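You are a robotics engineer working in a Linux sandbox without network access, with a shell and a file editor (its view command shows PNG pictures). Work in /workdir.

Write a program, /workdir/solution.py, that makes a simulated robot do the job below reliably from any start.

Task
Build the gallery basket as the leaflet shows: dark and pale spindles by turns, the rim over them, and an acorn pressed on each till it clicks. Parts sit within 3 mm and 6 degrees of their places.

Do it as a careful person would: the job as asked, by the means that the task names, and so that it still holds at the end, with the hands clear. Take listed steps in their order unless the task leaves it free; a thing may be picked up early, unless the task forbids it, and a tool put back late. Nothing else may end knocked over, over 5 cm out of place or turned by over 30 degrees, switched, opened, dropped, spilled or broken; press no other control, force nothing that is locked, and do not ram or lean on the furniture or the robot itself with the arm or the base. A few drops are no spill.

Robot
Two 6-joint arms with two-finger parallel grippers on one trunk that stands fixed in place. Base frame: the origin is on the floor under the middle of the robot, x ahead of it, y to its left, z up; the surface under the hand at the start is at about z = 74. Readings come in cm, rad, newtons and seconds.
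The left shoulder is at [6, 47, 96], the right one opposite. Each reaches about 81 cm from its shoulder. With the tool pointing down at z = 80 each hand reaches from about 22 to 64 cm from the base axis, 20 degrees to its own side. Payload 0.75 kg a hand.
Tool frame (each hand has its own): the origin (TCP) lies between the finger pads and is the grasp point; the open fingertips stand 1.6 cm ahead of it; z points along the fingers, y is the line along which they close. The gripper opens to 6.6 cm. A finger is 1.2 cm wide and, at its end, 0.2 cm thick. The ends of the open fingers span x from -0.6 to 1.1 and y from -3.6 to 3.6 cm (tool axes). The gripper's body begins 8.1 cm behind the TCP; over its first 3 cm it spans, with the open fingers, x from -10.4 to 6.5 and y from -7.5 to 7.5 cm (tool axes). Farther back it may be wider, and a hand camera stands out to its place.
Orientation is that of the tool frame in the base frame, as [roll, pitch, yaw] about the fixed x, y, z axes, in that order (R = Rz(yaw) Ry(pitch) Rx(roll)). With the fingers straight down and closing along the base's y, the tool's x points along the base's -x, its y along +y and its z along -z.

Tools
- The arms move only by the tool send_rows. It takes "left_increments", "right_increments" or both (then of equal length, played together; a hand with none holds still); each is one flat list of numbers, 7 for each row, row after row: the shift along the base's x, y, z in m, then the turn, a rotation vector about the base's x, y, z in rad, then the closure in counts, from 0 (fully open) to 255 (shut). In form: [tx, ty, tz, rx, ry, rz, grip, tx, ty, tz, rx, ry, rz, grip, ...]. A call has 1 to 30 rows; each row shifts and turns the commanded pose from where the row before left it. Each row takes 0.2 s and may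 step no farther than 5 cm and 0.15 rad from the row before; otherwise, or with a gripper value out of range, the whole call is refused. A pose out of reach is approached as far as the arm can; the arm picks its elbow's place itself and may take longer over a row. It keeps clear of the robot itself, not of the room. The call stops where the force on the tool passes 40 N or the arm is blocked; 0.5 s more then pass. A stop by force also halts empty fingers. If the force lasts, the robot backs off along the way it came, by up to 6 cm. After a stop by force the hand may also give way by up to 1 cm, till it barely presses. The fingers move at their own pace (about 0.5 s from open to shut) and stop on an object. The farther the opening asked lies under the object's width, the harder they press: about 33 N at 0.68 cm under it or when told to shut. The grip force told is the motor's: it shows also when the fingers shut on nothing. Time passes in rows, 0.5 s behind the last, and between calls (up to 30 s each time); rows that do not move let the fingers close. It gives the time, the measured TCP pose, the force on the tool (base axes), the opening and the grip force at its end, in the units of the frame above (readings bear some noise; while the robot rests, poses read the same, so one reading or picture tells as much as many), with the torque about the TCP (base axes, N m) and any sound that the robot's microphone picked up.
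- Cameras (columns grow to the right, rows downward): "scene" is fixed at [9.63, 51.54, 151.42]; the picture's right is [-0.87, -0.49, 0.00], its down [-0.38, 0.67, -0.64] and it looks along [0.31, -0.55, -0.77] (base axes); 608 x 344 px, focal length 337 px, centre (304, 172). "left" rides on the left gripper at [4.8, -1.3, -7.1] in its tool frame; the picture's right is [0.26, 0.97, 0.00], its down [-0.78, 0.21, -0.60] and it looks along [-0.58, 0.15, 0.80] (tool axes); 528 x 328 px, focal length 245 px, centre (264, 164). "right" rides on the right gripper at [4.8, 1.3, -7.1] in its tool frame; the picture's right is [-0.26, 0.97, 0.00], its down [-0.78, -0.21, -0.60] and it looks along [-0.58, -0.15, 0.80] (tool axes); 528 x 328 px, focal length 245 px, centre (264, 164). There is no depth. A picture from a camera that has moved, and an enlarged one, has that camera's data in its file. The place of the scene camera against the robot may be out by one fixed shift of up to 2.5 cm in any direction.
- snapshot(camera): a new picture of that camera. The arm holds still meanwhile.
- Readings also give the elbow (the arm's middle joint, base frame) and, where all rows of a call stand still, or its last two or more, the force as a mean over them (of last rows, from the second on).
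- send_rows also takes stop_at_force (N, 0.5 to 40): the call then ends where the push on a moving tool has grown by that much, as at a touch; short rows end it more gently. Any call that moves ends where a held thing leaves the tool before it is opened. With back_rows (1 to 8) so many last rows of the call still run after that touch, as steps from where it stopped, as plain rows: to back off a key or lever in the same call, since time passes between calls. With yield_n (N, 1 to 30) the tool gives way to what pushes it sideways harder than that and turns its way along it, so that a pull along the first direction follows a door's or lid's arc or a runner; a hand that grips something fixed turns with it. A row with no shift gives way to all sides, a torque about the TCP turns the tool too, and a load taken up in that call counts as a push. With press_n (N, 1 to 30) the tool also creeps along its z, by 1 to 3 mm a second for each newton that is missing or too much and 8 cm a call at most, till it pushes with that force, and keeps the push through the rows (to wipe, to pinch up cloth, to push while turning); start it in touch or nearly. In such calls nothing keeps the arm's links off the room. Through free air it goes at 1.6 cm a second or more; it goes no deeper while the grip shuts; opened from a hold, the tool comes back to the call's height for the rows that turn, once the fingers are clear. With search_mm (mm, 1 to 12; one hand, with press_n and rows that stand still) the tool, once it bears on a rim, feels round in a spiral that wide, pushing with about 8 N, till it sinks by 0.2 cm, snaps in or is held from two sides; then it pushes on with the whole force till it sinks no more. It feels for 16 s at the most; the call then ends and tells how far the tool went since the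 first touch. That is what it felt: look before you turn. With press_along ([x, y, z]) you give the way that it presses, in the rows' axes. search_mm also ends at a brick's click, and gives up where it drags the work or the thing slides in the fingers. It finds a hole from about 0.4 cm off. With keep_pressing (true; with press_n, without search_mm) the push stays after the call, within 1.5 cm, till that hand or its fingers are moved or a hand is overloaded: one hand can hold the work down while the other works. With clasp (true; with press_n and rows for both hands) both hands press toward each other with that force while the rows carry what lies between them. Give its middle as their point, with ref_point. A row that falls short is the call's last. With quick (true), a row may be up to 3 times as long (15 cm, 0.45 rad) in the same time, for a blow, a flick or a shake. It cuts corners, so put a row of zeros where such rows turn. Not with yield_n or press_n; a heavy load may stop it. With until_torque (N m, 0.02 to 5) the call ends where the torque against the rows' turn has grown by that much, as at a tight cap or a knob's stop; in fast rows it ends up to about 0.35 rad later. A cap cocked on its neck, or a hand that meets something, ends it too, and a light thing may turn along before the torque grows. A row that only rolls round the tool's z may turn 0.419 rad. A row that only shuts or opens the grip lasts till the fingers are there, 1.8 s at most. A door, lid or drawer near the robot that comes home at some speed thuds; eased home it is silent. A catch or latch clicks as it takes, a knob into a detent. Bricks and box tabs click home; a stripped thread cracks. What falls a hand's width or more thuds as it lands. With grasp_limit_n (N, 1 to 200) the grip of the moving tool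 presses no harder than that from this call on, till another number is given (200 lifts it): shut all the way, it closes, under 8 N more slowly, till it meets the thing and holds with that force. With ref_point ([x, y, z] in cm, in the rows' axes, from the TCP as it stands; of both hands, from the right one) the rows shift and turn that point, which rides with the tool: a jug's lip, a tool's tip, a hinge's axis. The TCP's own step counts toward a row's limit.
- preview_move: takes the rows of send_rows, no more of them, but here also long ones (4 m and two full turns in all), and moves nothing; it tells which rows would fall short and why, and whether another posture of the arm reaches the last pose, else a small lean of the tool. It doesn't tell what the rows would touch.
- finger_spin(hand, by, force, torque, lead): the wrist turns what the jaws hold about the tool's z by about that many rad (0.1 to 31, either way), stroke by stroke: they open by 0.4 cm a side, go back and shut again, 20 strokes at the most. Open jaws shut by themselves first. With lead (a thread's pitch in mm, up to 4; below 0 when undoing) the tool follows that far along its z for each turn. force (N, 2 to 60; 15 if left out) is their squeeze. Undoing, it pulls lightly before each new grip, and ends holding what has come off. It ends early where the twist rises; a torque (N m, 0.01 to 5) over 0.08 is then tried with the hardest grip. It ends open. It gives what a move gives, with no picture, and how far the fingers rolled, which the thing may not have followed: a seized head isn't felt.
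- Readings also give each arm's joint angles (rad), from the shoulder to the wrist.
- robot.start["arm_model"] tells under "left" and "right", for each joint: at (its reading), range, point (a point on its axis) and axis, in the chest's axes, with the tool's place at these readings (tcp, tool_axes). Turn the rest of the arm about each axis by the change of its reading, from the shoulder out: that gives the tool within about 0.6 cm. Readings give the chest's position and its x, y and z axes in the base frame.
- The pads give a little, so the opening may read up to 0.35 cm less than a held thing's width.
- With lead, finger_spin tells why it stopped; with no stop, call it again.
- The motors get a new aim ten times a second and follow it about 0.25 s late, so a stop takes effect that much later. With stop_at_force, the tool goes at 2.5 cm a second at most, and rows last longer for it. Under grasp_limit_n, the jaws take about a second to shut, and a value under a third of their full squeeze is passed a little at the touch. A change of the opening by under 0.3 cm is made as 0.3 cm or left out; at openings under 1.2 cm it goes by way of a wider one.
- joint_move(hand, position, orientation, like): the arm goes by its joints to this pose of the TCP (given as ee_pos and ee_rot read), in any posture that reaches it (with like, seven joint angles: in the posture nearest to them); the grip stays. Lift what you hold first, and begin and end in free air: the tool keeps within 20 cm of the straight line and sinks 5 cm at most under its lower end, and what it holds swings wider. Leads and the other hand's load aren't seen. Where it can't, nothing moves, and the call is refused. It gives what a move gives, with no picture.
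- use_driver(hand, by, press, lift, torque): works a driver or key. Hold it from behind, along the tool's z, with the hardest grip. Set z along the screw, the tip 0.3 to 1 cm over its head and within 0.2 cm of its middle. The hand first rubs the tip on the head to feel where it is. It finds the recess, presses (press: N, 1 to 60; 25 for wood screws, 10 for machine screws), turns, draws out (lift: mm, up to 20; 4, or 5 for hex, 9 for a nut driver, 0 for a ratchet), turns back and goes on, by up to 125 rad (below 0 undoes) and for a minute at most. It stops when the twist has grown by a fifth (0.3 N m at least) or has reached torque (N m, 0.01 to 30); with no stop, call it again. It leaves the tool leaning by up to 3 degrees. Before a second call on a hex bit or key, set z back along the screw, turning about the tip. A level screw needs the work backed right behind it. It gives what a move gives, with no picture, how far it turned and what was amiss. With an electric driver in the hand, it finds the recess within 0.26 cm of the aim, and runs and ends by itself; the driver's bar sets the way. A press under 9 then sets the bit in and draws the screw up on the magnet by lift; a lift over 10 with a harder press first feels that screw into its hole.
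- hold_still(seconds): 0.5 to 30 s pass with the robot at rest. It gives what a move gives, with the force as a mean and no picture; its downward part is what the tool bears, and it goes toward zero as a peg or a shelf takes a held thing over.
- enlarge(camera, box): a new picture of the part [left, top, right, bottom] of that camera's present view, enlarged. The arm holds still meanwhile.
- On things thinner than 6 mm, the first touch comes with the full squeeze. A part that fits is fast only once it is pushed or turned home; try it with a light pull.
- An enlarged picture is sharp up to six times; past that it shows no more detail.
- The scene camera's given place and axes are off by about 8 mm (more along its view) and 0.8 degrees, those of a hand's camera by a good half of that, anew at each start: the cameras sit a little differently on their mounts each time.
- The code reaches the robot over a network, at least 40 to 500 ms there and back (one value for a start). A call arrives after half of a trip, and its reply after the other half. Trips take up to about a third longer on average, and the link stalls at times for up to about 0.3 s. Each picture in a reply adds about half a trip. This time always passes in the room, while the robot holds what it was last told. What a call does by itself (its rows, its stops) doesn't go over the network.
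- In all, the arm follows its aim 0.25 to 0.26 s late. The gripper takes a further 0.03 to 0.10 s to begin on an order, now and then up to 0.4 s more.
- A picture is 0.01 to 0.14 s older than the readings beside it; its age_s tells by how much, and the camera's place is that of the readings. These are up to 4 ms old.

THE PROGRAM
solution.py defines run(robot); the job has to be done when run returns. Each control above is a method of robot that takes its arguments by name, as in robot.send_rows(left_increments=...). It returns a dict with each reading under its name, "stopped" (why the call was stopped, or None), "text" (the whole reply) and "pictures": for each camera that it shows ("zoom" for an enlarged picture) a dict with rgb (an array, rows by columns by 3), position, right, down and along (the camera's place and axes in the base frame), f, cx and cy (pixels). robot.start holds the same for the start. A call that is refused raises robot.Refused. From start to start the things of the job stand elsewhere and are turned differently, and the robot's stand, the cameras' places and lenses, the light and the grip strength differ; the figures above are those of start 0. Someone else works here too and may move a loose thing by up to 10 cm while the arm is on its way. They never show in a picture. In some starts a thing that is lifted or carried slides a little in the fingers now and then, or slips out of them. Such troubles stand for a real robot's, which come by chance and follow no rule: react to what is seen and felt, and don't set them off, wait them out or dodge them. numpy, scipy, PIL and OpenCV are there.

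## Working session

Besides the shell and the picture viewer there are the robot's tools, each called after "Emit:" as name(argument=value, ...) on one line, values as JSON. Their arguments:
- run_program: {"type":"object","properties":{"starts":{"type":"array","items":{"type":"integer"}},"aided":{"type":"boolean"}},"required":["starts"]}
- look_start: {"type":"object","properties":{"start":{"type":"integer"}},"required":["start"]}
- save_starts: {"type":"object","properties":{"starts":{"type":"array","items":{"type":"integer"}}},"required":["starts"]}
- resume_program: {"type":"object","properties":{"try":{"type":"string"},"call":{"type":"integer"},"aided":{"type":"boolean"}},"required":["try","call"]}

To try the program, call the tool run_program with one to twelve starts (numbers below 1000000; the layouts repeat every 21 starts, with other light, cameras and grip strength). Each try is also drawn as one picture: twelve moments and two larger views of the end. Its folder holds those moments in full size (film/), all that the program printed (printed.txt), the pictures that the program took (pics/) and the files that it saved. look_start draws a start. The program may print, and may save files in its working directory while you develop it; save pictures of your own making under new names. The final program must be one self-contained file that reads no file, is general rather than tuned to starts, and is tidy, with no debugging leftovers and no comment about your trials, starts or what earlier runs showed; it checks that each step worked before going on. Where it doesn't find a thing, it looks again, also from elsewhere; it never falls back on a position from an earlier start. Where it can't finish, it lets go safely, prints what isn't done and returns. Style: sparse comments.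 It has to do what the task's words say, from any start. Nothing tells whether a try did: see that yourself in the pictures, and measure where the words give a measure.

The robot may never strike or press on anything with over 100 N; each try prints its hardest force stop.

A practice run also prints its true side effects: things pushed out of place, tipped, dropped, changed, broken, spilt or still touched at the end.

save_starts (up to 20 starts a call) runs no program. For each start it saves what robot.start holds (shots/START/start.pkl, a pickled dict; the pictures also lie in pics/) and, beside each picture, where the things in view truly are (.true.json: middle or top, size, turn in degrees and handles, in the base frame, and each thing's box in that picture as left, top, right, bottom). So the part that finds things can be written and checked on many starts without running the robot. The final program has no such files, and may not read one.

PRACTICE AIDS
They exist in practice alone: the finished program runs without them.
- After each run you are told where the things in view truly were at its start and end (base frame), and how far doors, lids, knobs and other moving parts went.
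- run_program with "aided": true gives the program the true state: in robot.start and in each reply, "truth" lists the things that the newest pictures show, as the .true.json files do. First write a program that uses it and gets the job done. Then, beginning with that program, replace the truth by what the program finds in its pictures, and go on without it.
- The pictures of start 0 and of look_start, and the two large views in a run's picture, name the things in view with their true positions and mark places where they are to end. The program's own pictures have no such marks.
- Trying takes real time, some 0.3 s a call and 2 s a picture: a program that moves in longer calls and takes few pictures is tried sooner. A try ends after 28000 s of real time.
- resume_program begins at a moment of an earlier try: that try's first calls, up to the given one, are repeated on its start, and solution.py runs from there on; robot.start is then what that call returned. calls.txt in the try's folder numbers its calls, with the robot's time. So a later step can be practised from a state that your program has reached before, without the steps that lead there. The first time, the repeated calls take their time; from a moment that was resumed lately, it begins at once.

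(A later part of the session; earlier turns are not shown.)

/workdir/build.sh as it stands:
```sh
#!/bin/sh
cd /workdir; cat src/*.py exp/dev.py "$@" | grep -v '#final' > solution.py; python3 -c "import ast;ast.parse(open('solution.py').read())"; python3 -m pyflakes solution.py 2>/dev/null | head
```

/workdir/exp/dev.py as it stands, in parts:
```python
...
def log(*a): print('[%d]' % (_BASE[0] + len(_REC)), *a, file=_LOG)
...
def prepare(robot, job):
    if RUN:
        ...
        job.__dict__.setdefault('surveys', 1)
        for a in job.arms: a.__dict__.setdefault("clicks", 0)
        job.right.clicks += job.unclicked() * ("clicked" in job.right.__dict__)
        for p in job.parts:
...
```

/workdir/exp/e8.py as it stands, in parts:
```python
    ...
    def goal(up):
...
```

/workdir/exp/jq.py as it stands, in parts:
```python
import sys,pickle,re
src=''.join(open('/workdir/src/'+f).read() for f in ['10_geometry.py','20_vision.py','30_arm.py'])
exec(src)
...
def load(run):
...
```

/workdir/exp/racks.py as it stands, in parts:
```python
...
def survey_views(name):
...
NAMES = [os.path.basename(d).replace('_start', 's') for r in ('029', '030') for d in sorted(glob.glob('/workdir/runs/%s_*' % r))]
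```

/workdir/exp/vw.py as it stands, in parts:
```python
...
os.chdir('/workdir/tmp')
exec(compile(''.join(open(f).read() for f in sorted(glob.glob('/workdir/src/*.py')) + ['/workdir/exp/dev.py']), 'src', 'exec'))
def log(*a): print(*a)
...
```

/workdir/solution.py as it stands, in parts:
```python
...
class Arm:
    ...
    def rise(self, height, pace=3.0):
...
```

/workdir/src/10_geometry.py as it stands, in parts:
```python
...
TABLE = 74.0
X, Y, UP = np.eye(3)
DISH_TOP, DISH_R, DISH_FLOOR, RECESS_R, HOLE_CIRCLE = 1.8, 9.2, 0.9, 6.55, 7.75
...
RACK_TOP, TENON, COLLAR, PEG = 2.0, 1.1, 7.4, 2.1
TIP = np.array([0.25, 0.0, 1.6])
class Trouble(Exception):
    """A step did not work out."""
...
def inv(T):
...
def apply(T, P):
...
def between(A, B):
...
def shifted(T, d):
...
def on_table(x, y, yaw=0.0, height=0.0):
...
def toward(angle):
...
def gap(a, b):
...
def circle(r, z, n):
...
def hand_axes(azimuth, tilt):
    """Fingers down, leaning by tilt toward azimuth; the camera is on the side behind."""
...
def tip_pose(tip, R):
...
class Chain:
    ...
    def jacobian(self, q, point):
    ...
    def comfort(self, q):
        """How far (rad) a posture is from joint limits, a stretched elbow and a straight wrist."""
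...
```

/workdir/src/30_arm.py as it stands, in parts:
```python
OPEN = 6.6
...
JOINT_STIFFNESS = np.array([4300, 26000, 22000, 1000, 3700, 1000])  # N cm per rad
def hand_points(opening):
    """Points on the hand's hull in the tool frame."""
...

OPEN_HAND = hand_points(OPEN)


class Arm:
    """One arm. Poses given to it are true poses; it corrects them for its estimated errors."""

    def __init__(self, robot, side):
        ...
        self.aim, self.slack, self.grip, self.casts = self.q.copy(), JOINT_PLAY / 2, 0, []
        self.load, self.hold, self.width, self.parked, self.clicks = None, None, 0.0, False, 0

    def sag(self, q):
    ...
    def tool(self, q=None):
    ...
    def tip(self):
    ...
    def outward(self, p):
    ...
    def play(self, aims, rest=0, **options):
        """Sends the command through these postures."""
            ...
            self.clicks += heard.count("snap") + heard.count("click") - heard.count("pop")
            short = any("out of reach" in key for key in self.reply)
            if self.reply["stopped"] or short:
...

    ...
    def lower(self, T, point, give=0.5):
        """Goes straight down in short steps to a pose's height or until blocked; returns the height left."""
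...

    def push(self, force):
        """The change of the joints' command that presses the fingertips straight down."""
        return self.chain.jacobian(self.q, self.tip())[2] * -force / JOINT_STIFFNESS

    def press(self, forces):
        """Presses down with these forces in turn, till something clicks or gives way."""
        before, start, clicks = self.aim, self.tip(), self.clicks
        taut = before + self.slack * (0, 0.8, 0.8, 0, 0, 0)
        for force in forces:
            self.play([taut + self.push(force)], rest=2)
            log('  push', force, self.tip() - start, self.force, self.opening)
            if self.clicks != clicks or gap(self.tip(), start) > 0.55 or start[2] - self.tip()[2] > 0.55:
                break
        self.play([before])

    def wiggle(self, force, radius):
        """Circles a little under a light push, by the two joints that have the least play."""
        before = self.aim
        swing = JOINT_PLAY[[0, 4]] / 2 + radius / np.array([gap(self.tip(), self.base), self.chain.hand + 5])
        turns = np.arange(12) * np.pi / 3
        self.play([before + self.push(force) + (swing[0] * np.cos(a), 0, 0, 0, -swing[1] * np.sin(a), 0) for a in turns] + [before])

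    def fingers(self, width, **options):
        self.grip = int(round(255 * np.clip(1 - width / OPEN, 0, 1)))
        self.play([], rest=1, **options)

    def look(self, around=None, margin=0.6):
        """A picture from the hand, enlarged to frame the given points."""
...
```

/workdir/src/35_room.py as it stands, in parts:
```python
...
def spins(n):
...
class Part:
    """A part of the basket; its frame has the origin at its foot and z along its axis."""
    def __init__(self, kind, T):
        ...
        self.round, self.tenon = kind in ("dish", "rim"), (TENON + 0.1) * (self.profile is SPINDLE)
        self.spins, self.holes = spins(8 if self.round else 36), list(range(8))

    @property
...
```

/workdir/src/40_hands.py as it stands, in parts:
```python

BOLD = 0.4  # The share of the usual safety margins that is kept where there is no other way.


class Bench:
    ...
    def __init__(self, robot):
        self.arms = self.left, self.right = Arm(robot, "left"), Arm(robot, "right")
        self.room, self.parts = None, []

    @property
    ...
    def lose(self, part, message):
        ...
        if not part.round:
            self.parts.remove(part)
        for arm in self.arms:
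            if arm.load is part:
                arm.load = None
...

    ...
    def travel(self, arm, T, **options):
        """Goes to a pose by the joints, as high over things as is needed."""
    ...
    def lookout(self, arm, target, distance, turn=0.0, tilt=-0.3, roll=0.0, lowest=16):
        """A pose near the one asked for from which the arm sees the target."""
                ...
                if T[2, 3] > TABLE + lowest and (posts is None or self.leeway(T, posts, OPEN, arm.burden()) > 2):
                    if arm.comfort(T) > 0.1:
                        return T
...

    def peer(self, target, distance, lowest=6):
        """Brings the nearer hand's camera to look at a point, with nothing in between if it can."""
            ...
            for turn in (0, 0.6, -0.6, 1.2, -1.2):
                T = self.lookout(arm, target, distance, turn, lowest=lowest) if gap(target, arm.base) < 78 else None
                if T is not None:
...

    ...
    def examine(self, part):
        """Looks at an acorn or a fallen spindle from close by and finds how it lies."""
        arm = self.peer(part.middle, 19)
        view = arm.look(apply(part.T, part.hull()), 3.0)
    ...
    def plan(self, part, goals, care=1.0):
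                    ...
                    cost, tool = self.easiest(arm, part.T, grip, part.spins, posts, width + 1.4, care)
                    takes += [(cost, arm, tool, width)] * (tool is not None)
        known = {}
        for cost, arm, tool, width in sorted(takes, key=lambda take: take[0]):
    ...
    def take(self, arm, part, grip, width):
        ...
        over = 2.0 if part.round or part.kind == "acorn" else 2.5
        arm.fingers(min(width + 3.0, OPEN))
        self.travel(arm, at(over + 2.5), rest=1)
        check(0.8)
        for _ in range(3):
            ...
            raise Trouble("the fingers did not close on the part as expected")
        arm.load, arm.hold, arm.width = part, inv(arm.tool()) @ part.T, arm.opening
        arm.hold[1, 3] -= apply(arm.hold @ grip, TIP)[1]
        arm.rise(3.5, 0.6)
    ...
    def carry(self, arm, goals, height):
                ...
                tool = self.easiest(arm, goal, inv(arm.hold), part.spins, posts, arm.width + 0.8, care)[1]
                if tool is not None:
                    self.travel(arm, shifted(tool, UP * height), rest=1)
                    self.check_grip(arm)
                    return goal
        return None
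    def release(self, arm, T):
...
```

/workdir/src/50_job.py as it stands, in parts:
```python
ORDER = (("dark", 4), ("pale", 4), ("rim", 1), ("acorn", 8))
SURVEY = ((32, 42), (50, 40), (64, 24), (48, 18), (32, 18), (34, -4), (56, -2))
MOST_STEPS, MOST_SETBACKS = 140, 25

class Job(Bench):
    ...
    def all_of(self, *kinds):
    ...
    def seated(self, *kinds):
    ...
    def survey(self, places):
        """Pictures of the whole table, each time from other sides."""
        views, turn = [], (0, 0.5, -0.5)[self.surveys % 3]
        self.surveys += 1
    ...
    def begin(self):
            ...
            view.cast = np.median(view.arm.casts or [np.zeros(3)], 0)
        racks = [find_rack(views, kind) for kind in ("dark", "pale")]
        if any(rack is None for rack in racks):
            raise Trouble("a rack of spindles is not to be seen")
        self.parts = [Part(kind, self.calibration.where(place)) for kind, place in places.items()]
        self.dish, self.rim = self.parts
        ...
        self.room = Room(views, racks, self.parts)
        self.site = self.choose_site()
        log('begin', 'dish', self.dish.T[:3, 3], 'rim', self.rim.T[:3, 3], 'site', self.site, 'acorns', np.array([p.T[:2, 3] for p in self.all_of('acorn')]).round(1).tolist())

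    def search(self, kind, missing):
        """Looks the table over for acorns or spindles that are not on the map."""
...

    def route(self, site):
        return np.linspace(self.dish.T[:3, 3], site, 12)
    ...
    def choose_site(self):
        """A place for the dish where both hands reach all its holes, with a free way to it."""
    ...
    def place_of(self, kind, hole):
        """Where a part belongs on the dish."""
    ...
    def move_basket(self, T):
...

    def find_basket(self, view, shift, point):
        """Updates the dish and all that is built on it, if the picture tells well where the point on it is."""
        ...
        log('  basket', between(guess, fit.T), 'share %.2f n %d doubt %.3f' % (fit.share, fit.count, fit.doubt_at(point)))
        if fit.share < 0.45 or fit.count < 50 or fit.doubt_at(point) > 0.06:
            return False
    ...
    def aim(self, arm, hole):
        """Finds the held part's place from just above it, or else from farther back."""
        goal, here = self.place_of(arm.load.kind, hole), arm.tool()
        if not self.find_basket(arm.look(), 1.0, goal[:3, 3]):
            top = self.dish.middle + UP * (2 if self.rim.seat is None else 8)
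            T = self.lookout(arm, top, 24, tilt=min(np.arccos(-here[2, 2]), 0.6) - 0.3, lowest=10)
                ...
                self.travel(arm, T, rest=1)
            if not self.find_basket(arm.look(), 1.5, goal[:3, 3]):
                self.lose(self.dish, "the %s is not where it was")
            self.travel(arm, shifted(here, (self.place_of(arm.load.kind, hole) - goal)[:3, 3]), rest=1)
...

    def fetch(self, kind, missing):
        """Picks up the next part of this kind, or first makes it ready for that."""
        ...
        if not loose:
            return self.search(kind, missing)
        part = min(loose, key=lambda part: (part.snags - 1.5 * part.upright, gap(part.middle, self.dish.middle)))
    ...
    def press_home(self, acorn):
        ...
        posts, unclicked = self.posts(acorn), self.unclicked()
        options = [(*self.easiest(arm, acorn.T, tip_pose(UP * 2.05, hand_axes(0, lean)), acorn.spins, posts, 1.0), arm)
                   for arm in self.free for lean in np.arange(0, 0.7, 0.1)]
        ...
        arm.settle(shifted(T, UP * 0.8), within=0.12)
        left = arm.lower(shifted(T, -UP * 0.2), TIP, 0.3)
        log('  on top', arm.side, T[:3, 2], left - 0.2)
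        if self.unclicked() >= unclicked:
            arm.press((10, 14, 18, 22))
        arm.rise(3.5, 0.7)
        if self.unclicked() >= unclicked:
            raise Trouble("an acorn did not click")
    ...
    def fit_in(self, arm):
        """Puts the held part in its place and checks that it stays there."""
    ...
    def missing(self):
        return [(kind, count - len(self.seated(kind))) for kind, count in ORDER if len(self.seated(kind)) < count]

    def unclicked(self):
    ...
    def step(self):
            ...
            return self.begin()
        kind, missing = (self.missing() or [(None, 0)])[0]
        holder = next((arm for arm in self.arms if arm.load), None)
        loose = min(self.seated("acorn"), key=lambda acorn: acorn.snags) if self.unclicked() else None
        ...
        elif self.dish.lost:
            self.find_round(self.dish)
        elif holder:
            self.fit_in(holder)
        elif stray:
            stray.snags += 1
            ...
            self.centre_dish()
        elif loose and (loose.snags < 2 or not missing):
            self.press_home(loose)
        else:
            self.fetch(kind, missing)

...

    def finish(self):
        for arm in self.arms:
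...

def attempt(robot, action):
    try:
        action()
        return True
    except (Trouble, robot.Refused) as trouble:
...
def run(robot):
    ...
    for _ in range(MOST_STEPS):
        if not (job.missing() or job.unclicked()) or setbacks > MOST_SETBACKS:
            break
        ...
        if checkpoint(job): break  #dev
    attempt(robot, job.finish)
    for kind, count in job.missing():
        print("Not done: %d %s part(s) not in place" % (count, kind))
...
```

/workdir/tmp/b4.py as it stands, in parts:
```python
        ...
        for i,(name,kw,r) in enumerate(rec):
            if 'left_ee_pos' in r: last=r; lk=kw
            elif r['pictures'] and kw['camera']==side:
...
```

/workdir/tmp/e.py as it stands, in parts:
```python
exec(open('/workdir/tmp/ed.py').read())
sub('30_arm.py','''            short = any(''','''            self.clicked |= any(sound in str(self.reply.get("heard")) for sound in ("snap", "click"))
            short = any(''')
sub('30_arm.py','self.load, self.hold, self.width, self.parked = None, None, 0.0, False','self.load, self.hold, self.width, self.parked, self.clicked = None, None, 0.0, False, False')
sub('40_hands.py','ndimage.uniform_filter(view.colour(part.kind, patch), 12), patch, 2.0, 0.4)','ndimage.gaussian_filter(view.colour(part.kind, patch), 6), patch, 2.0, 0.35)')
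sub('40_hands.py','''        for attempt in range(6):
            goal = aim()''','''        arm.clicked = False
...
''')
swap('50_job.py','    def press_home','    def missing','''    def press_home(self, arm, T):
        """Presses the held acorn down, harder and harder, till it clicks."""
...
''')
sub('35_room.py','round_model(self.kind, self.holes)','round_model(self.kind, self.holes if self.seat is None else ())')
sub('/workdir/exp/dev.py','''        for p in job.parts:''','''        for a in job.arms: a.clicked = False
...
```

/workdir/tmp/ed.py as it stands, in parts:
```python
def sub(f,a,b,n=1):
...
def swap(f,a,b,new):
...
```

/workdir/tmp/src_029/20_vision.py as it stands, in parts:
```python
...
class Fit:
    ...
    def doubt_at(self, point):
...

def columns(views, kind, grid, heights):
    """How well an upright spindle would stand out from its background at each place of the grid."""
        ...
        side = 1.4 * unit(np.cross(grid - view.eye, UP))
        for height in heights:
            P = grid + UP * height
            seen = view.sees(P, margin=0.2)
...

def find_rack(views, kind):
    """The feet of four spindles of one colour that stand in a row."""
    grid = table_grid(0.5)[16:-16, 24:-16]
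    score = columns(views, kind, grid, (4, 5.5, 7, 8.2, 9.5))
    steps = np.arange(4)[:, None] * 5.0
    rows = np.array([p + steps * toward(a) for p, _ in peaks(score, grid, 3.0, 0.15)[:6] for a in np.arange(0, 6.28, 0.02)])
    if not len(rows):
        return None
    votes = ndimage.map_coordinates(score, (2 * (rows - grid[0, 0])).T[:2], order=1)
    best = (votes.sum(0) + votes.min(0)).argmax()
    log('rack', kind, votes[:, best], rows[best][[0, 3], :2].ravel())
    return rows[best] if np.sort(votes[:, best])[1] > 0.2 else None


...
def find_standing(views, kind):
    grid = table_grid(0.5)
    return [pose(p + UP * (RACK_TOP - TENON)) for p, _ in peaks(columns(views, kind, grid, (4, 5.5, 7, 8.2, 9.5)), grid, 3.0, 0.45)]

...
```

```bash
cd /workdir; cat > tmp/t1.py <<'E'
exec(open('/workdir/exp/racks.py').read())
for name in NAMES:
    job, views = survey_views(name)
    grid = table_grid(0.5)[16:-16, 24:-16]
    dark = np.array([p.T[:3, 3] for p in job.all_of('dark')])
    score = columns(views, 'pale', grid, (4, 5.5, 7, 8.2, 9.5)) * (gap(grid[:, :, None], dark).min(-1) > 7)
    body = consensus(views, 'pale', grid + UP * RACK_TOP)
    steps = np.arange(4)[:, None] * 5.0
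    rows = np.array([p + steps * toward(a) for p, _ in peaks(score, grid, 3.0, 0.15)[:6] for a in np.arange(0, 6.28, 0.02)])
    at = lambda m, P: ndimage.map_coordinates(m, (2 * (P - grid[0, 0])).T[:2], order=1)
    votes = at(score, rows)
    v = votes.sum(0) + votes.min(0)
    best = v.argmax()
    wrong = gap(rows.mean(1), rows[best].mean(0)) > 1.5
    b = at(body, rows).mean(0)
    print(name, 'best %.2f body %.2f' % (v[best], b[best]), 'second %.2f body %.2f' % (v[wrong].max(), b[wrong][v[wrong].argmax()]), (rows[wrong][v[wrong].argmax()].mean(0) - rows[best].mean(0))[:2], 'with body', (v + 2 * b)[best].round(2), (v + 2 * b)[wrong].max().round(2), (v + 2 * b).argmax() == best)
E
python3 tmp/t1.py
```

```text
029s42 best 2.56 body 0.90 second 1.62 body 0.68 [-0.52 -4.92] with body 4.36 2.98 True
029s43 best 3.38 body 0.78 second 2.11 body 0.62 [0.2  5.01] with body 4.95 3.37 False
029s44 best 2.67 body 0.89 second 1.87 body 0.68 [1.52 4.63] with body 4.46 3.25 True
029s45 best 3.07 body 0.90 second 1.87 body 0.69 [ 2.27 -4.38] with body 4.88 3.25 True
029s46 best 2.97 body 0.86 second 2.02 body 0.63 [ 1.95 -4.76] with body 4.7 3.28 True
029s47 best 1.88 body 0.87 second 1.40 body 0.72 [1.29 4.93] with body 3.62 2.92 False
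029s48 best 2.61 body 0.83 second 1.60 body 0.64 [ 0.23 -4.98] with body 4.28 2.87 True
029s49 best 2.58 body 0.92 second 1.65 body 0.69 [0.12 4.99] with body 4.42 3.03 True
029s50 best 2.49 body 0.89 second 1.64 body 0.66 [0.86 4.73] with body 4.28 2.97 False
029s51 best 3.17 body 0.90 second 2.08 body 0.69 [-0.47  4.93] with body 4.98 3.46 True
029s52 best 3.11 body 0.87 second 1.91 body 0.66 [0.5 5. ] with body 4.84 3.24 True
029s53 best 2.16 body 0.89 second 1.44 body 0.64 [0.  4.5] with body 3.95 2.71 True
030s54 best 2.83 body 0.84 second 1.74 body 0.63 [-0.5  5. ] with body 4.51 3.05 False
030s55 best 1.95 body 0.88 second 1.60 body 0.77 [-1.49  0.45] with body 3.7 3.13 True
030s56 best 2.80 body 0.90 second 1.80 body 0.68 [0.5 5. ] with body 4.61 3.17 True
030s57 best 3.09 body 0.92 second 1.97 body 0.71 [1.92 4.85] with body 4.92 3.38 True
030s58 best 3.27 body 0.75 second 2.08 body 0.54 [-0.27 -4.98] with body 4.76 3.15 False
030s59 best 2.99 body 0.81 second 1.83 body 0.70 [ 0.15 -4.5 ] with body 4.61 3.23 False
030s60 best 2.51 body 0.92 second 1.65 body 0.70 [-1.46 -4.82] with body 4.34 3.05 True
030s61 best 2.73 body 0.90 second 1.86 body 0.69 [0.5 5. ] with body 4.53 3.24 True
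030s62 best 2.19 body 0.89 second 1.45 body 0.63 [1.36 4.55] with body 3.97 2.85 True
030s66 best 3.01 body 0.79 second 1.89 body 0.58 [ 2.5 -4.5] with body 4.58 3.05 False
030s67 best 3.13 body 0.76 second 1.89 body 0.58 [ 2.23 -4.64] with body 4.65 3.06 True
030s72 best 3.14 body 0.87 second 2.01 body 0.66 [-0.5  5. ] with body 4.88 3.34 True
```

```bash
cd /workdir; rm -rf tmp/src_030; cp -r src tmp/src_030; cat tmp/ed.py res.sh; cat > tmp/e1.py <<'E'
exec(open('/workdir/tmp/ed.py').read())
sub('20_vision.py', '''def find_rack(views, kind):
    """The feet of four spindles of one colour that stand in a row."""
    grid = table_grid(0.5)[16:-16, 24:-16]
    score = columns(views, kind, grid, (4, 5.5, 7, 8.2, 9.5))
''', '''def find_rack(views, kind, others=()):
    """The feet of four spindles of one colour that stand in a row, away from the other feet."""
    grid = table_grid(0.5)[16:-16, 24:-16]
    score = columns(views, kind, grid)
    for foot in others:
        score[gap(grid, foot) < 7] = 0
''')
sub('20_vision.py', '''    if not len(rows):
        return None
    votes = ndimage.map_coordinates(score, (2 * (rows - grid[0, 0])).T[:2], order=1)
    best = (votes.sum(0) + votes.min(0)).argmax()
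    log('rack', kind, votes[:, best], rows[best][[0, 3], :2].ravel())
    return rows[best] if np.sort(votes[:, best])[1] > 0.2 else None
''', '''    if len(rows):
        votes = ndimage.map_coordinates(score, (2 * (rows - grid[0, 0])).T[:2], order=1)
        best = (votes.sum(0) + votes.min(0)).argmax()
        log('rack', kind, votes[:, best], rows[best][[0, 3], :2].ravel())
        if np.sort(votes[:, best])[1] > 0.2:
            return rows[best]
    raise Trouble("the rack of %s spindles is not to be seen" % kind)
''')
sub('20_vision.py', 'def columns(views, kind, grid, heights):', 'def columns(views, kind, grid):')
sub('20_vision.py', '        for height in heights:\n', '        for height in (4, 5.5, 7, 8.2, 9.5):\n')
sub('20_vision.py', 'peaks(columns(views, kind, grid, (4, 5.5, 7, 8.2, 9.5)), grid, 3.0, 0.45)', 'peaks(columns(views, kind, grid), grid, 3.0, 0.45)')
sub('50_job.py', '''        racks = [find_rack(views, kind) for kind in ("dark", "pale")]
        if any(rack is None for rack in racks):
            raise Trouble("a rack of spindles is not to be seen")
''', '''        racks = [find_rack(views, "dark")]
        racks.append(find_rack(views, "pale", racks[0]))
''')
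sub('40_hands.py', 'if arm.comfort(T) > 0.1:', 'if arm.comfort(T) > 0.24:')
E
python3 tmp/e1.py; for r in 030_start55:184 030_start66:95 030_start66:465 030_start72:1216 029_start43:721 029_start50:395; do grep -v "settle\|   lower" runs/${r%:*}/log.txt | grep -B3 "^\[${r#*:}\] SETBACK" | cut -c1-170; echo; done
```

```text
def sub(f,a,b,n=1):
    f='/workdir/src/'+f if '/' not in f else f
    s=open(f).read(); assert a in s,(f,a); open(f,'w').write(s.replace(a,b,n))
def swap(f,a,b,new):
    """replace from the start of a up to the start of b"""
    f='/workdir/src/'+f
    s=open(f).read(); i=s.index(a); j=s.index(b,i+1) if b else len(s); open(f,'w').write(s[:i]+new+s[j:])
#!/bin/sh
cd /workdir; echo "RUN, CK, STEPS = '$1', $2, $3" > tmp/args.py; ./build.sh tmp/args.py $4
[181]   gripped 0.64 [ 0.02 -0.   -0.   -0.01  0.01  0.  ]
[182] checkpoint 182 t=328
[184] SOUND right hand out of reach, approached as far as the arm can row 27 (row 27: the arm is stretched; short by 0.4 cm and 0.052 rad)
[184] SETBACK the right arm did not get through: out of reach

[93]   refit acorn [-0.    0.    0.01 -0.    0.    0.  ] share 0.98 n 128
[93] plan acorn [37.07 -9.83 75.02] [-0.85 -0.53  0.02] cost 2.49 ('right', array([ 0.67,  0.11, -0.73]), array([ 46., -46.,  74.]))
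[95] SOUND right hand out of reach, approached as far as the arm can row 29 (row 29: the arm would meet the robot's body; short by 0.5 cm and 0.052 rad)
[95] SETBACK the right arm did not get through: out of reach

[462]   refit acorn [-0.  0.  0. -0.  0.  0.] share 0.97 n 131
[462] plan acorn [ 37.95 -19.74  75.  ] [-1.   -0.07  0.01] cost 1.87 ('right', array([ 0.72, -0.07, -0.69]), array([ 36., -20.,  74.]))
[465] SOUND right hand out of reach, approached as far as the arm can row 24 (row 24: the arm would meet the robot's body; short by 0.9 cm and 0.105 rad)
[465] SETBACK the right arm did not get through: out of reach

[1215] plan acorn [50.53 -4.25 75.08] [ 0.51  0.83 -0.22] cost inf None
[1215] SETBACK the acorn part cannot be taken where it lies
[1216] SOUND right hand out of reach, approached as far as the arm can row 6 (row 6: the arm is stretched; short by 0.5 cm and 0.0 rad)
[1216] SETBACK the right arm did not get through: out of reach

[717] plan acorn [ 53.61 -31.16  74.67] [ 0.01  1.   -0.05] cost 1.56 ('right', array([-0.01, -0.75, -0.66]), array([ 52., -32.,  74.]))
[720]   refit acorn [-0.01  0.19  0.22 -0.06 -0.   -0.02] share 0.92 n 123
[721] SOUND right hand out of reach, approached as far as the arm can row 3 (row 3: joint 2 at its end (1 is at the shoulder); short by 0.4 cm and 0.017 rad)
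[721] SETBACK the right arm did not get through: out of reach

[388]   hover [-0.17  0.03  0.38]
[393]   entered 0
[395] SOUND right hand out of reach, approached as far as the arm can row 1 (row 1: the arm can't take that pose from this posture; short by 0.3 cm and 0.017 rad)
[395] SETBACK the right arm did not get through: out of reach
```

```bash
cd /workdir; cat > tmp/e2.py <<'E'
exec(open('/workdir/tmp/ed.py').read())
swap('30_arm.py', '    def push(self, force):', '    def wiggle(', '''    def push(self, force):
        """The change of the joints' command that presses the fingertips with this force."""
        return force @ self.chain.jacobian(self.q, self.tip())[:3] / JOINT_STIFFNESS

    def press(self, forces, then=None):
        """Presses down with these forces in turn, till something clicks or gives way; may then open to a width."""
        before, start, clicks = self.aim, self.tip(), self.clicks
        taut, out, back = before + self.slack * (0, 0.8, 0.8, 0, 0, 0), toward(self.outward(start)), 0.0
        # A hand that sinks is drawn toward the shoulder, so the push leans away from it.
        way = 0.11 * out + self.tool()[:3, 2] * (0.35, 0.35, 0) - UP
        for force in forces:
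            self.play([taut + self.push(force * way + 4 * back * out)], rest=2)
            log('  push', force, self.tip() - start, self.force, self.opening)
            back += (start - self.tip()) @ out
            if self.clicks != clicks or gap(self.tip(), start) > 0.55 or start[2] - self.tip()[2] > 0.55:
                break
        self.grip = closure(then) if then else self.grip
        self.play([before])

''')
sub('30_arm.py', 'before + self.push(force) + (swing', 'before + self.push(-force * UP) + (swing')
sub('30_arm.py', '''    def fingers(self, width, **options):
        self.grip = int(round(255 * np.clip(1 - width / OPEN, 0, 1)))
        self.play([], rest=1, **options)
''', '''    def fingers(self, width):
        self.grip = closure(width)
        self.play([], rest=1)
''')
sub('30_arm.py', '''OPEN_HAND = hand_points(OPEN)
''', '''OPEN_HAND = hand_points(OPEN)


def closure(width):
    return int(round(255 * np.clip(1 - width / OPEN, 0, 1)))
''')
sub('35_room.py', '''        self.spins, self.holes = spins(8 if self.round else 36), list(range(8))
''', '''        self.spins, self.holes, self.failed = spins(8 if self.round else 36), list(range(8)), []
''')
sub('40_hands.py', "        self.room, self.parts = None, []\n", "        self.room, self.parts, self.astray = None, [], None\n")
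sub('40_hands.py', '''            self.parts.remove(part)
''', '''            self.parts.remove(part)
            self.astray = part.kind
''')
sub('40_hands.py', '''                    takes += [(cost, arm, tool, width)] * (tool is not None)
''', '''                    if tool is not None:
                        cost += sum(hand is arm and way @ tool[:3, 2] > 0.99 for hand, way in part.failed)
                        takes.append((cost, arm, tool, width))
''')
sub('40_hands.py', '''        arm.fingers(min(width + 3.0, OPEN))
        self.travel(arm, at(over + 2.5), rest=1)
''', '''        part.failed.append((arm, at(0)[:3, 2]))
        arm.fingers(min(width + 3.0, OPEN))
        self.travel(arm, at(over + 2.5), rest=1)
''')
sub('40_hands.py', '''        arm.load, arm.hold, arm.width = part, inv(arm.tool()) @ part.T, arm.opening
''', '''        arm.load, arm.hold, arm.width, part.failed = part, inv(arm.tool()) @ part.T, arm.opening, []
''')
sub('40_hands.py', 'def peer(self, target, distance, lowest=6):', 'def peer(self, target, distance, lowest=6, aside=0.0):')
sub('40_hands.py', 'T = self.lookout(arm, target, distance, turn, lowest=lowest)', 'T = self.lookout(arm, target, distance, turn + aside, lowest=lowest)')
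sub('40_hands.py', 'arm = self.peer(part.middle, 19)', 'arm = self.peer(part.middle, 19, aside=ASIDE[part.snags // 2 % 3])')
sub('40_hands.py', '''no other way.
''', '''no other way.
ASIDE = (0, 0.5, -0.5)  # Repeated looks at a thing come from these sides in turn.
''')
sub('50_job.py', '(0, 0.5, -0.5)[self.surveys % 3]', 'ASIDE[self.surveys % 3]')
sub('50_job.py', '''        self.site = self.choose_site()
''', '''        if len(self.all_of("acorn")) < 8:
            self.astray = "acorn"
        self.site = self.choose_site()
''')
swap('50_job.py', '    def search(self, kind, missing):', '    def route(', '''    def search(self, kind):
        """Looks the table over for acorns or spindles that are not on the map."""
        self.astray, known, views = None, self.all_of(kind), self.survey({})
        if kind == "acorn":
            poses = [on_table(*p[:2], height=DISH_FLOOR * (gap(p, self.dish.middle) < RECESS_R)) for p, _ in find_acorns(views)]
        else:
            poses = find_fallen(views, kind) + [T for T in find_standing(views, kind) if gap(T[:3, 3], self.dish.middle) > DISH_R + 2]
        found = [part for part in (Part(kind, T) for T in poses)
                 if all(gap(part.middle, other.middle) > 2 for other in known if other.seat is None)]
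        log('search', kind, np.array([np.r_[T[:3, 3], T[:3, 2]] for T in poses]).round(1).tolist(), len(found))
        if not found:
            raise Trouble("no more %s parts are to be seen" % kind)
        self.parts += found[:dict(ORDER)[kind] - len(known)]

    def find_round(self, part):
        """Looks the table over for the rim or the empty dish."""
        view, (T, score) = max(((view, spot_round(view, part.kind)) for view in self.survey({})), key=lambda seen: seen[1][1])
        if score > 0.2:
            view = self.peer(T[:3, 3], 28, 18).look()
            fit = fit_round(view, part.kind, spot_round(view, part.kind)[0], 1.5, 0.05)
            log('found', part.kind, between(part.T, fit.T), score, fit.share, fit.count)
            if fit.share > 0.4 and fit.count > 60:
                part.T, part.lost = fit.T, False
                return
        raise Trouble("the %s is not to be seen" % part.kind)

    def recover_basket(self):
        """Looks for the half-built basket round the place where it was."""
        was = self.dish.T
        view = self.peer(self.dish.middle + UP * 5, 30, 18, ASIDE[self.dish.snags % 3]).look()
        self.dish.snags += 1
        for offset in np.vstack([circle(r, 0, max(2 * r, 1)) for r in range(0, 11, 2)]):
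            self.move_basket(shifted(was, offset))
            if self.find_basket(view, 1.5, self.dish.middle):
                self.dish.lost = False
                return
        self.move_basket(was)
        raise Trouble("the basket is not to be seen")

''')
sub('50_job.py', 'def find_basket(self, view, shift, point):', 'def find_basket(self, view, shift, point, doubt=0.06):')
sub('50_job.py', 'fit.doubt_at(point) > 0.06:', 'fit.doubt_at(point) > doubt:')
sub('50_job.py', '''        goal, here = self.place_of(arm.load.kind, hole), arm.tool()
        if not self.find_basket(arm.look(), 1.0, goal[:3, 3]):
''', '''        goal, here, near = self.place_of(arm.load.kind, hole), arm.tool(), arm.look()
        if not self.find_basket(near, 1.0, goal[:3, 3]):
''')
sub('50_job.py', '''            if not self.find_basket(arm.look(), 1.5, goal[:3, 3]):
''', '''            if not (self.find_basket(arm.look(), 1.5, goal[:3, 3], 0.08) or self.find_basket(near, 1.0, goal[:3, 3], 0.15)):
''')
sub('50_job.py', 'def fetch(self, kind, missing):', 'def fetch(self, kind):')
sub('50_job.py', 'return self.search(kind, missing)', 'return self.search(kind)')
sub('50_job.py', 'tip_pose(UP * 2.05, hand_axes(0, lean))', 'tip_pose((0.1, 0, 2.05), hand_axes(0, lean))')
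sub('50_job.py', '''        left = arm.lower(shifted(T, -UP * 0.2), TIP, 0.3)
        log('  on top', arm.side, T[:3, 2], left - 0.2)
        if self.unclicked() >= unclicked:
            arm.press((10, 14, 18, 22))
''', '''        arm.lower(shifted(T, -UP * 0.2), TIP, 0.3)
        log('  on top', arm.side, T[:3, 2], arm.tip() - apply(T, TIP))
        if self.unclicked() >= unclicked:
            arm.press((10, 14, 18, 22), then=2.6)
        arm.fingers(2.6)
''')
sub('50_job.py', '''        kind, missing = (self.missing() or [(None, 0)])[0]
''', '''        kind = next(iter(self.missing()), None)
''')
sub('50_job.py', '''        return [(kind, count - len(self.seated(kind))) for kind, count in ORDER if len(self.seated(kind)) < count]
''', '''        return {kind: count - len(self.seated(kind)) for kind, count in ORDER if len(self.seated(kind)) < count}
''')
sub('50_job.py', 'for kind, count in job.missing():', 'for kind, count in job.missing().items():')
sub('50_job.py', '''            self.find_round(self.dish)
        elif holder:
            self.fit_in(holder)
''', '''            self.recover_basket() if self.seated("dark") else self.find_round(self.dish)
        elif holder:
            self.fit_in(holder)
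        elif self.astray:
            self.search(self.astray)
''')
sub('50_job.py', '(loose.snags < 2 or not missing)', '(loose.snags < 2 or not kind)')
sub('50_job.py', 'self.fetch(kind, missing)', 'self.fetch(kind)')
swap('50_job.py', '    def finish(self):', 'def attempt(', '''    def let_go(self, arm):
        """Lets a held part down where it is, till it rests on something."""
        T = arm.tool() @ arm.hold
        arm.lower(shifted(arm.tool(), UP * (TABLE - T[2, 3])), arm.hold[:3, 3], 0.3)
        self.release(arm, arm.tool() @ arm.hold)


''')
sub('50_job.py', '''def attempt(robot, action):
    try:
        action()
''', '''def attempt(robot, action, *arguments):
    try:
        action(*arguments)
''')
sub('50_job.py', '''    attempt(robot, job.finish)
''', '''    for arm in job.arms:
        for way in (job.put_aside, job.put_aside, job.let_go, job.let_go):
            if arm.load:
                attempt(robot, way, arm)
    for arm in job.arms:
        attempt(robot, job.park, arm) or attempt(robot, job.park, arm)
''')
sub('50_job.py', 'or setbacks > MOST_SETBACKS:', 'or setbacks > MOST_SETBACKS or sum(arm.knocks for arm in job.arms) > MOST_KNOCKS:')
sub('50_job.py', 'MOST_STEPS, MOST_SETBACKS = 140, 25', 'MOST_STEPS, MOST_SETBACKS, MOST_KNOCKS = 140, 25, 5')
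sub('30_arm.py', '''        self.load, self.hold, self.width, self.parked, self.clicks = None, None, 0.0, False, 0
''', '''        self.load, self.hold, self.width, self.parked = None, None, 0.0, False
        self.clicks = self.knocks = 0
''')
sub('30_arm.py', '''            short = any(''', '''            self.knocks += "force" in str(self.reply["stopped"])
            short = any(''')
sub('/workdir/exp/dev.py', '''        for a in job.arms: a.__dict__.setdefault("clicks", 0)
''', '''        job.__dict__.setdefault('astray', None)
        for a in job.arms: a.__dict__.setdefault("clicks", 0); a.__dict__.setdefault("knocks", 0)
''')
E
python3 tmp/e2.py; ./build.sh; grep -n "fingers(" src/*.py | head -30; grep -v -e settle -e '   lower' runs/030_start62/log.txt | awk -F'[][]' '$2>=845 && $2<=905' | cut -c1-170;  grep -v -e settle -e '   lower' runs/030_start58/log.txt | awk -F'[][]' '$2>=455 && $2<=545' | cut -c1-170
```

```text
src/30_arm.py:226:    def fingers(self, width):
src/40_hands.py:99:            arm.fingers(OPEN)
src/40_hands.py:189:        arm.fingers(min(width + 3.0, OPEN))
src/40_hands.py:196:            arm.fingers(width + 1.4)
src/40_hands.py:206:            arm.fingers(width + 1.4)
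src/40_hands.py:260:        arm.fingers(arm.width + 1.3)
src/50_job.py:37:                arm.fingers(OPEN)
src/50_job.py:49:                arm.fingers(OPEN)
src/50_job.py:220:        arm.fingers(0)
src/50_job.py:349:        arm.fingers(1.0)
src/50_job.py:357:        arm.fingers(2.6)
src/50_job.py:393:        arm.fingers(min(arm.width + 3.5, OPEN))
[845]   at grip [-0.01  0.03  0.02 -0.    0.01  0.  ]
[846]   gripped 1.69 [ 0.02  0.13 -0.    0.    0.01  0.  ]
[847] checkpoint 847 t=1181
[851]   basket [-0.05  0.04 -0.02 -0.   -0.   -0.01] share 0.60 n 198 doubt 0.018
[852]   in hand [-0.08 -0.01  0.05  0.01 -0.03 -0.  ] shares [0.88] 73
[854]   hover [-0.04 -0.05  0.33]
[863]   entered 0
[865]   push 8 [-0.07 -0.02 -0.08] [ 3.32  5.75 15.1 ] 1.67
[866]   push 12 [-0.21 -0.17 -0.27] [ 4.48  8.58 18.3 ] 1.69
[867]   push 16 [-0.35 -0.36 -0.54] [ 4.01  7.25 18.28] 1.69
[869]   in hand [ 0.06 -0.03 -0.65 -0.01  0.58  0.  ] shares [0.43 0.57 0.38 0.73 0.55 0.72 0.05 0.81] 75
[869]   unclicked at [0.56 0.5  0.22] [0.25 0.43 0.87]
[869] SETBACK an acorn is not on its peg
[870] checkpoint 870 t=1209
[880] checkpoint 880 t=1224
[884]   examine [0.95 0.16 0.18 0.2  0.14 0.17 0.2  0.23 0.23 0.16 0.14 0.18 0.2  0.24 0.23 0.25 0.21 0.17 0.17 0.18 0.17 0.17 0.22 0.23 0.28]
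[884]   refit acorn [-0. -0.  0. -0. -0. -0.] share 0.95 n 122
[884] plan acorn [42.21 29.89 74.06] [-0.  0.  1.] cost 0.24 ('left', array([-0.09,  0.03, -1.  ]), array([30.42,  1.56, 83.27]))
[887]   refit acorn [ 0.   -0.    0.    0.01 -0.01 -0.  ] share 0.83 n 104
[889]   refit acorn [-0.    0.03 -0.    0.   -0.01 -0.  ] share 0.95 n 125
[895]   at grip [ 0.04 -0.01 -0.06  0.01  0.01 -0.  ]
[896]   gripped 1.76 [ 0.09 -0.01 -0.06  0.01  0.01 -0.  ]
[897] checkpoint 897 t=1247
[901]   basket [-0.26 -0.14 -0.09  0.   -0.    0.04] share 0.53 n 109 doubt 0.041
[902]   in hand [-0.02 -0.02  0.03  0.02  0.01  0.  ] shares [0.8] 82
[458]   check pale [-0.01  0.04  0.03  0.01 -0.    0.  ] share 0.97 n 188
[458] checkpoint 458 t=603
[458] plan rim [31.58 21.92 74.  ] [0. 0. 1.] cost 0.04 ('left', array([ 0.,  0., -1.]), array([34.62, -1.81, 82.15]))
[463]   refit rim [0.12 0.05 0.07 0.   0.   0.  ] share 0.91 n 304
[466]   refit rim [-0.01  0.02 -0.02 -0.    0.   -0.  ] share 0.91 n 299
[470]   at grip [ 0.1  -0.04  0.05 -0.   -0.01  0.  ]
[471]   gripped 2.35 [ 0.06 -0.04  0.01 -0.   -0.01 -0.  ]
[472] STOP stopped in row 6 (left hand): the held thing left the tool; the commanded pose is now the measured one
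[472] SETBACK the left arm did not get through: stopped in row 6 (left hand): the held thing left the tool; the commanded pose is now the measured one
[473] checkpoint 473 t=621
[473] SETBACK the rim part slipped out of the fingers
[474] checkpoint 474 t=623
[508] found rim [-0.05  0.21  0.15  0.01  0.    0.02]
[508] checkpoint 508 t=667
[508] plan rim [31.64 22.21 74.2 ] [ 0.01 -0.01  1.  ] cost 0.04 ('left', array([-0.01,  0.01, -1.  ]), array([34.62, -1.81, 82.15]))
[511]   refit rim [ 0.05  0.03 -0.13 -0.   -0.   -0.  ] share 0.92 n 306
[513]   refit rim [ 0.01 -0.01 -0.02 -0.    0.    0.  ] share 0.92 n 301
[518]   at grip [ 0.02 -0.02  0.03  0.    0.    0.01]
[519]   gripped 2.35 [ 0.06 -0.1   0.03 -0.    0.    0.  ]
[521]   in hand [-0.11  0.04 -0.09  0.01 -0.   -0.  ] shares [0.95] 147
[521] checkpoint 521 t=680
[525]   basket [ 0.07  0.02  0.07 -0.01 -0.   -0.  ] share 0.73 n 72 doubt 0.122
[527]   basket [-0.02 -0.02  0.01 -0.   -0.    0.  ] share 0.85 n 156 doubt 0.025
[529]   in hand [-0.01  0.01  0.07 -0.01 -0.    0.  ] shares [0.79] 124
[535]   hover [ 0.04 -0.03  0.35]
[537]   entered 0
[540]   seated -0.019678830227832123
[544]   check rim [ 0.02  0.03  0.02  0.    0.01 -0.  ] share 0.67 n 145
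[544] checkpoint 544 t=705
```

```bash
cd /workdir; python3 - <<'E'
exec(open('/workdir/tmp/ed.py').read())
sub('50_job.py', '        elif self.astray:\n', '        elif self.astray and self.surveys < 5:\n')
import pickle
for s in range(12, 20):
    d = pickle.load(open('shots/%d/start.pkl' % s, 'rb')); print(s, d['left_ee_pos'], d['right_ee_pos'])
E
cat > exp/drop.py <<'E'

DROPS = {}
for _s, _plan in {12: ('dark', 1, 0.5), 13: ('pale', 1, 0.4), 14: ('dark', 2, 0.0), 15: ('pale', 2, 0.7), 16: ('acorn', 2, 0.6)}.items():
    DROPS[tuple(_pickle.load(open('/workdir/shots/%d/start.pkl' % _s, 'rb'))['left_ee_pos'])] = _plan
_fit_in = Job.fit_in
def _dropping(self, arm):
    plan = DROPS.get(tuple(arm.robot.start['left_ee_pos']))
    if plan and arm.load.kind == plan[0] and len(self.seated(plan[0])) == plan[1] and not getattr(self, 'dropped', False):
        self.dropped = True
        if plan[2]:
            arm.rise(8)
            self.travel(arm, shifted(arm.tool(), (self.dish.middle - arm.tip()) * (plan[2] * 0.8, plan[2] * 0.8, 0)))
        log('DROP', arm.tip())
        arm.fingers(3.0); arm.grip = 255; arm.play([], rest=4)
    return _fit_in(self, arm)
Job.fit_in = _dropping
E
python3 - <<'E'
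import pickle
t = open('/workdir/exp/drop.py').read()
plans = {12: ('dark', 1, 0.5), 13: ('pale', 1, 0.4), 14: ('dark', 2, 0.0), 15: ('pale', 2, 0.7), 16: ('acorn', 2, 0.6)}
D = {tuple(pickle.load(open('/workdir/shots/%d/start.pkl' % s, 'rb'))['left_ee_pos']): p for s, p in plans.items()}
open('/workdir/exp/drop.py', 'w').write('\nDROPS = %r\n' % D + t[t.index('_fit_in = '):])
E
./build.sh exp/drop.py; tail -16 solution.py
```

```text
12 [37.43, 33.19, 98.71] [28.93, -2.33, 106.34]
13 [43.8, 32.19, 100.85] [28.64, -4.69, 106.13]
14 [34.67, 23.43, 105.04] [38.31, -63.73, 103.52]
15 [33.43, 11.87, 105.31] [32.39, -14.27, 102.86]
16 [33.64, 11.07, 102.16] [32.93, -12.99, 98.57]
17 [27.77, 8.49, 106.64] [35.39, -22.32, 105.12]
18 [34.69, 7.41, 104.13] [39.24, -25.24, 102.58]
19 [40.13, 36.48, 99.0] [28.96, -2.03, 107.28]
    _BASE[0] = n
    return u.load()

DROPS = {(37.43, 33.19, 98.71): ('dark', 1, 0.5), (43.8, 32.19, 100.85): ('pale', 1, 0.4), (34.67, 23.43, 105.04): ('dark', 2, 0.0), (33.43, 11.87, 105.31): ('pale', 2, 0.7), (33.64, 11.07, 102.16): ('acorn', 2, 0.6)}
_fit_in = Job.fit_in
def _dropping(self, arm):
    plan = DROPS.get(tuple(arm.robot.start['left_ee_pos']))
    if plan and arm.load.kind == plan[0] and len(self.seated(plan[0])) == plan[1] and not getattr(self, 'dropped', False):
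        self.dropped = True
        if plan[2]:
            arm.rise(8)
            self.travel(arm, shifted(arm.tool(), (self.dish.middle - arm.tip()) * (plan[2] * 0.8, plan[2] * 0.8, 0)))
        log('DROP', arm.tip())
        arm.fingers(3.0); arm.grip = 255; arm.play([], rest=4)
    return _fit_in(self, arm)
Job.fit_in = _dropping
```

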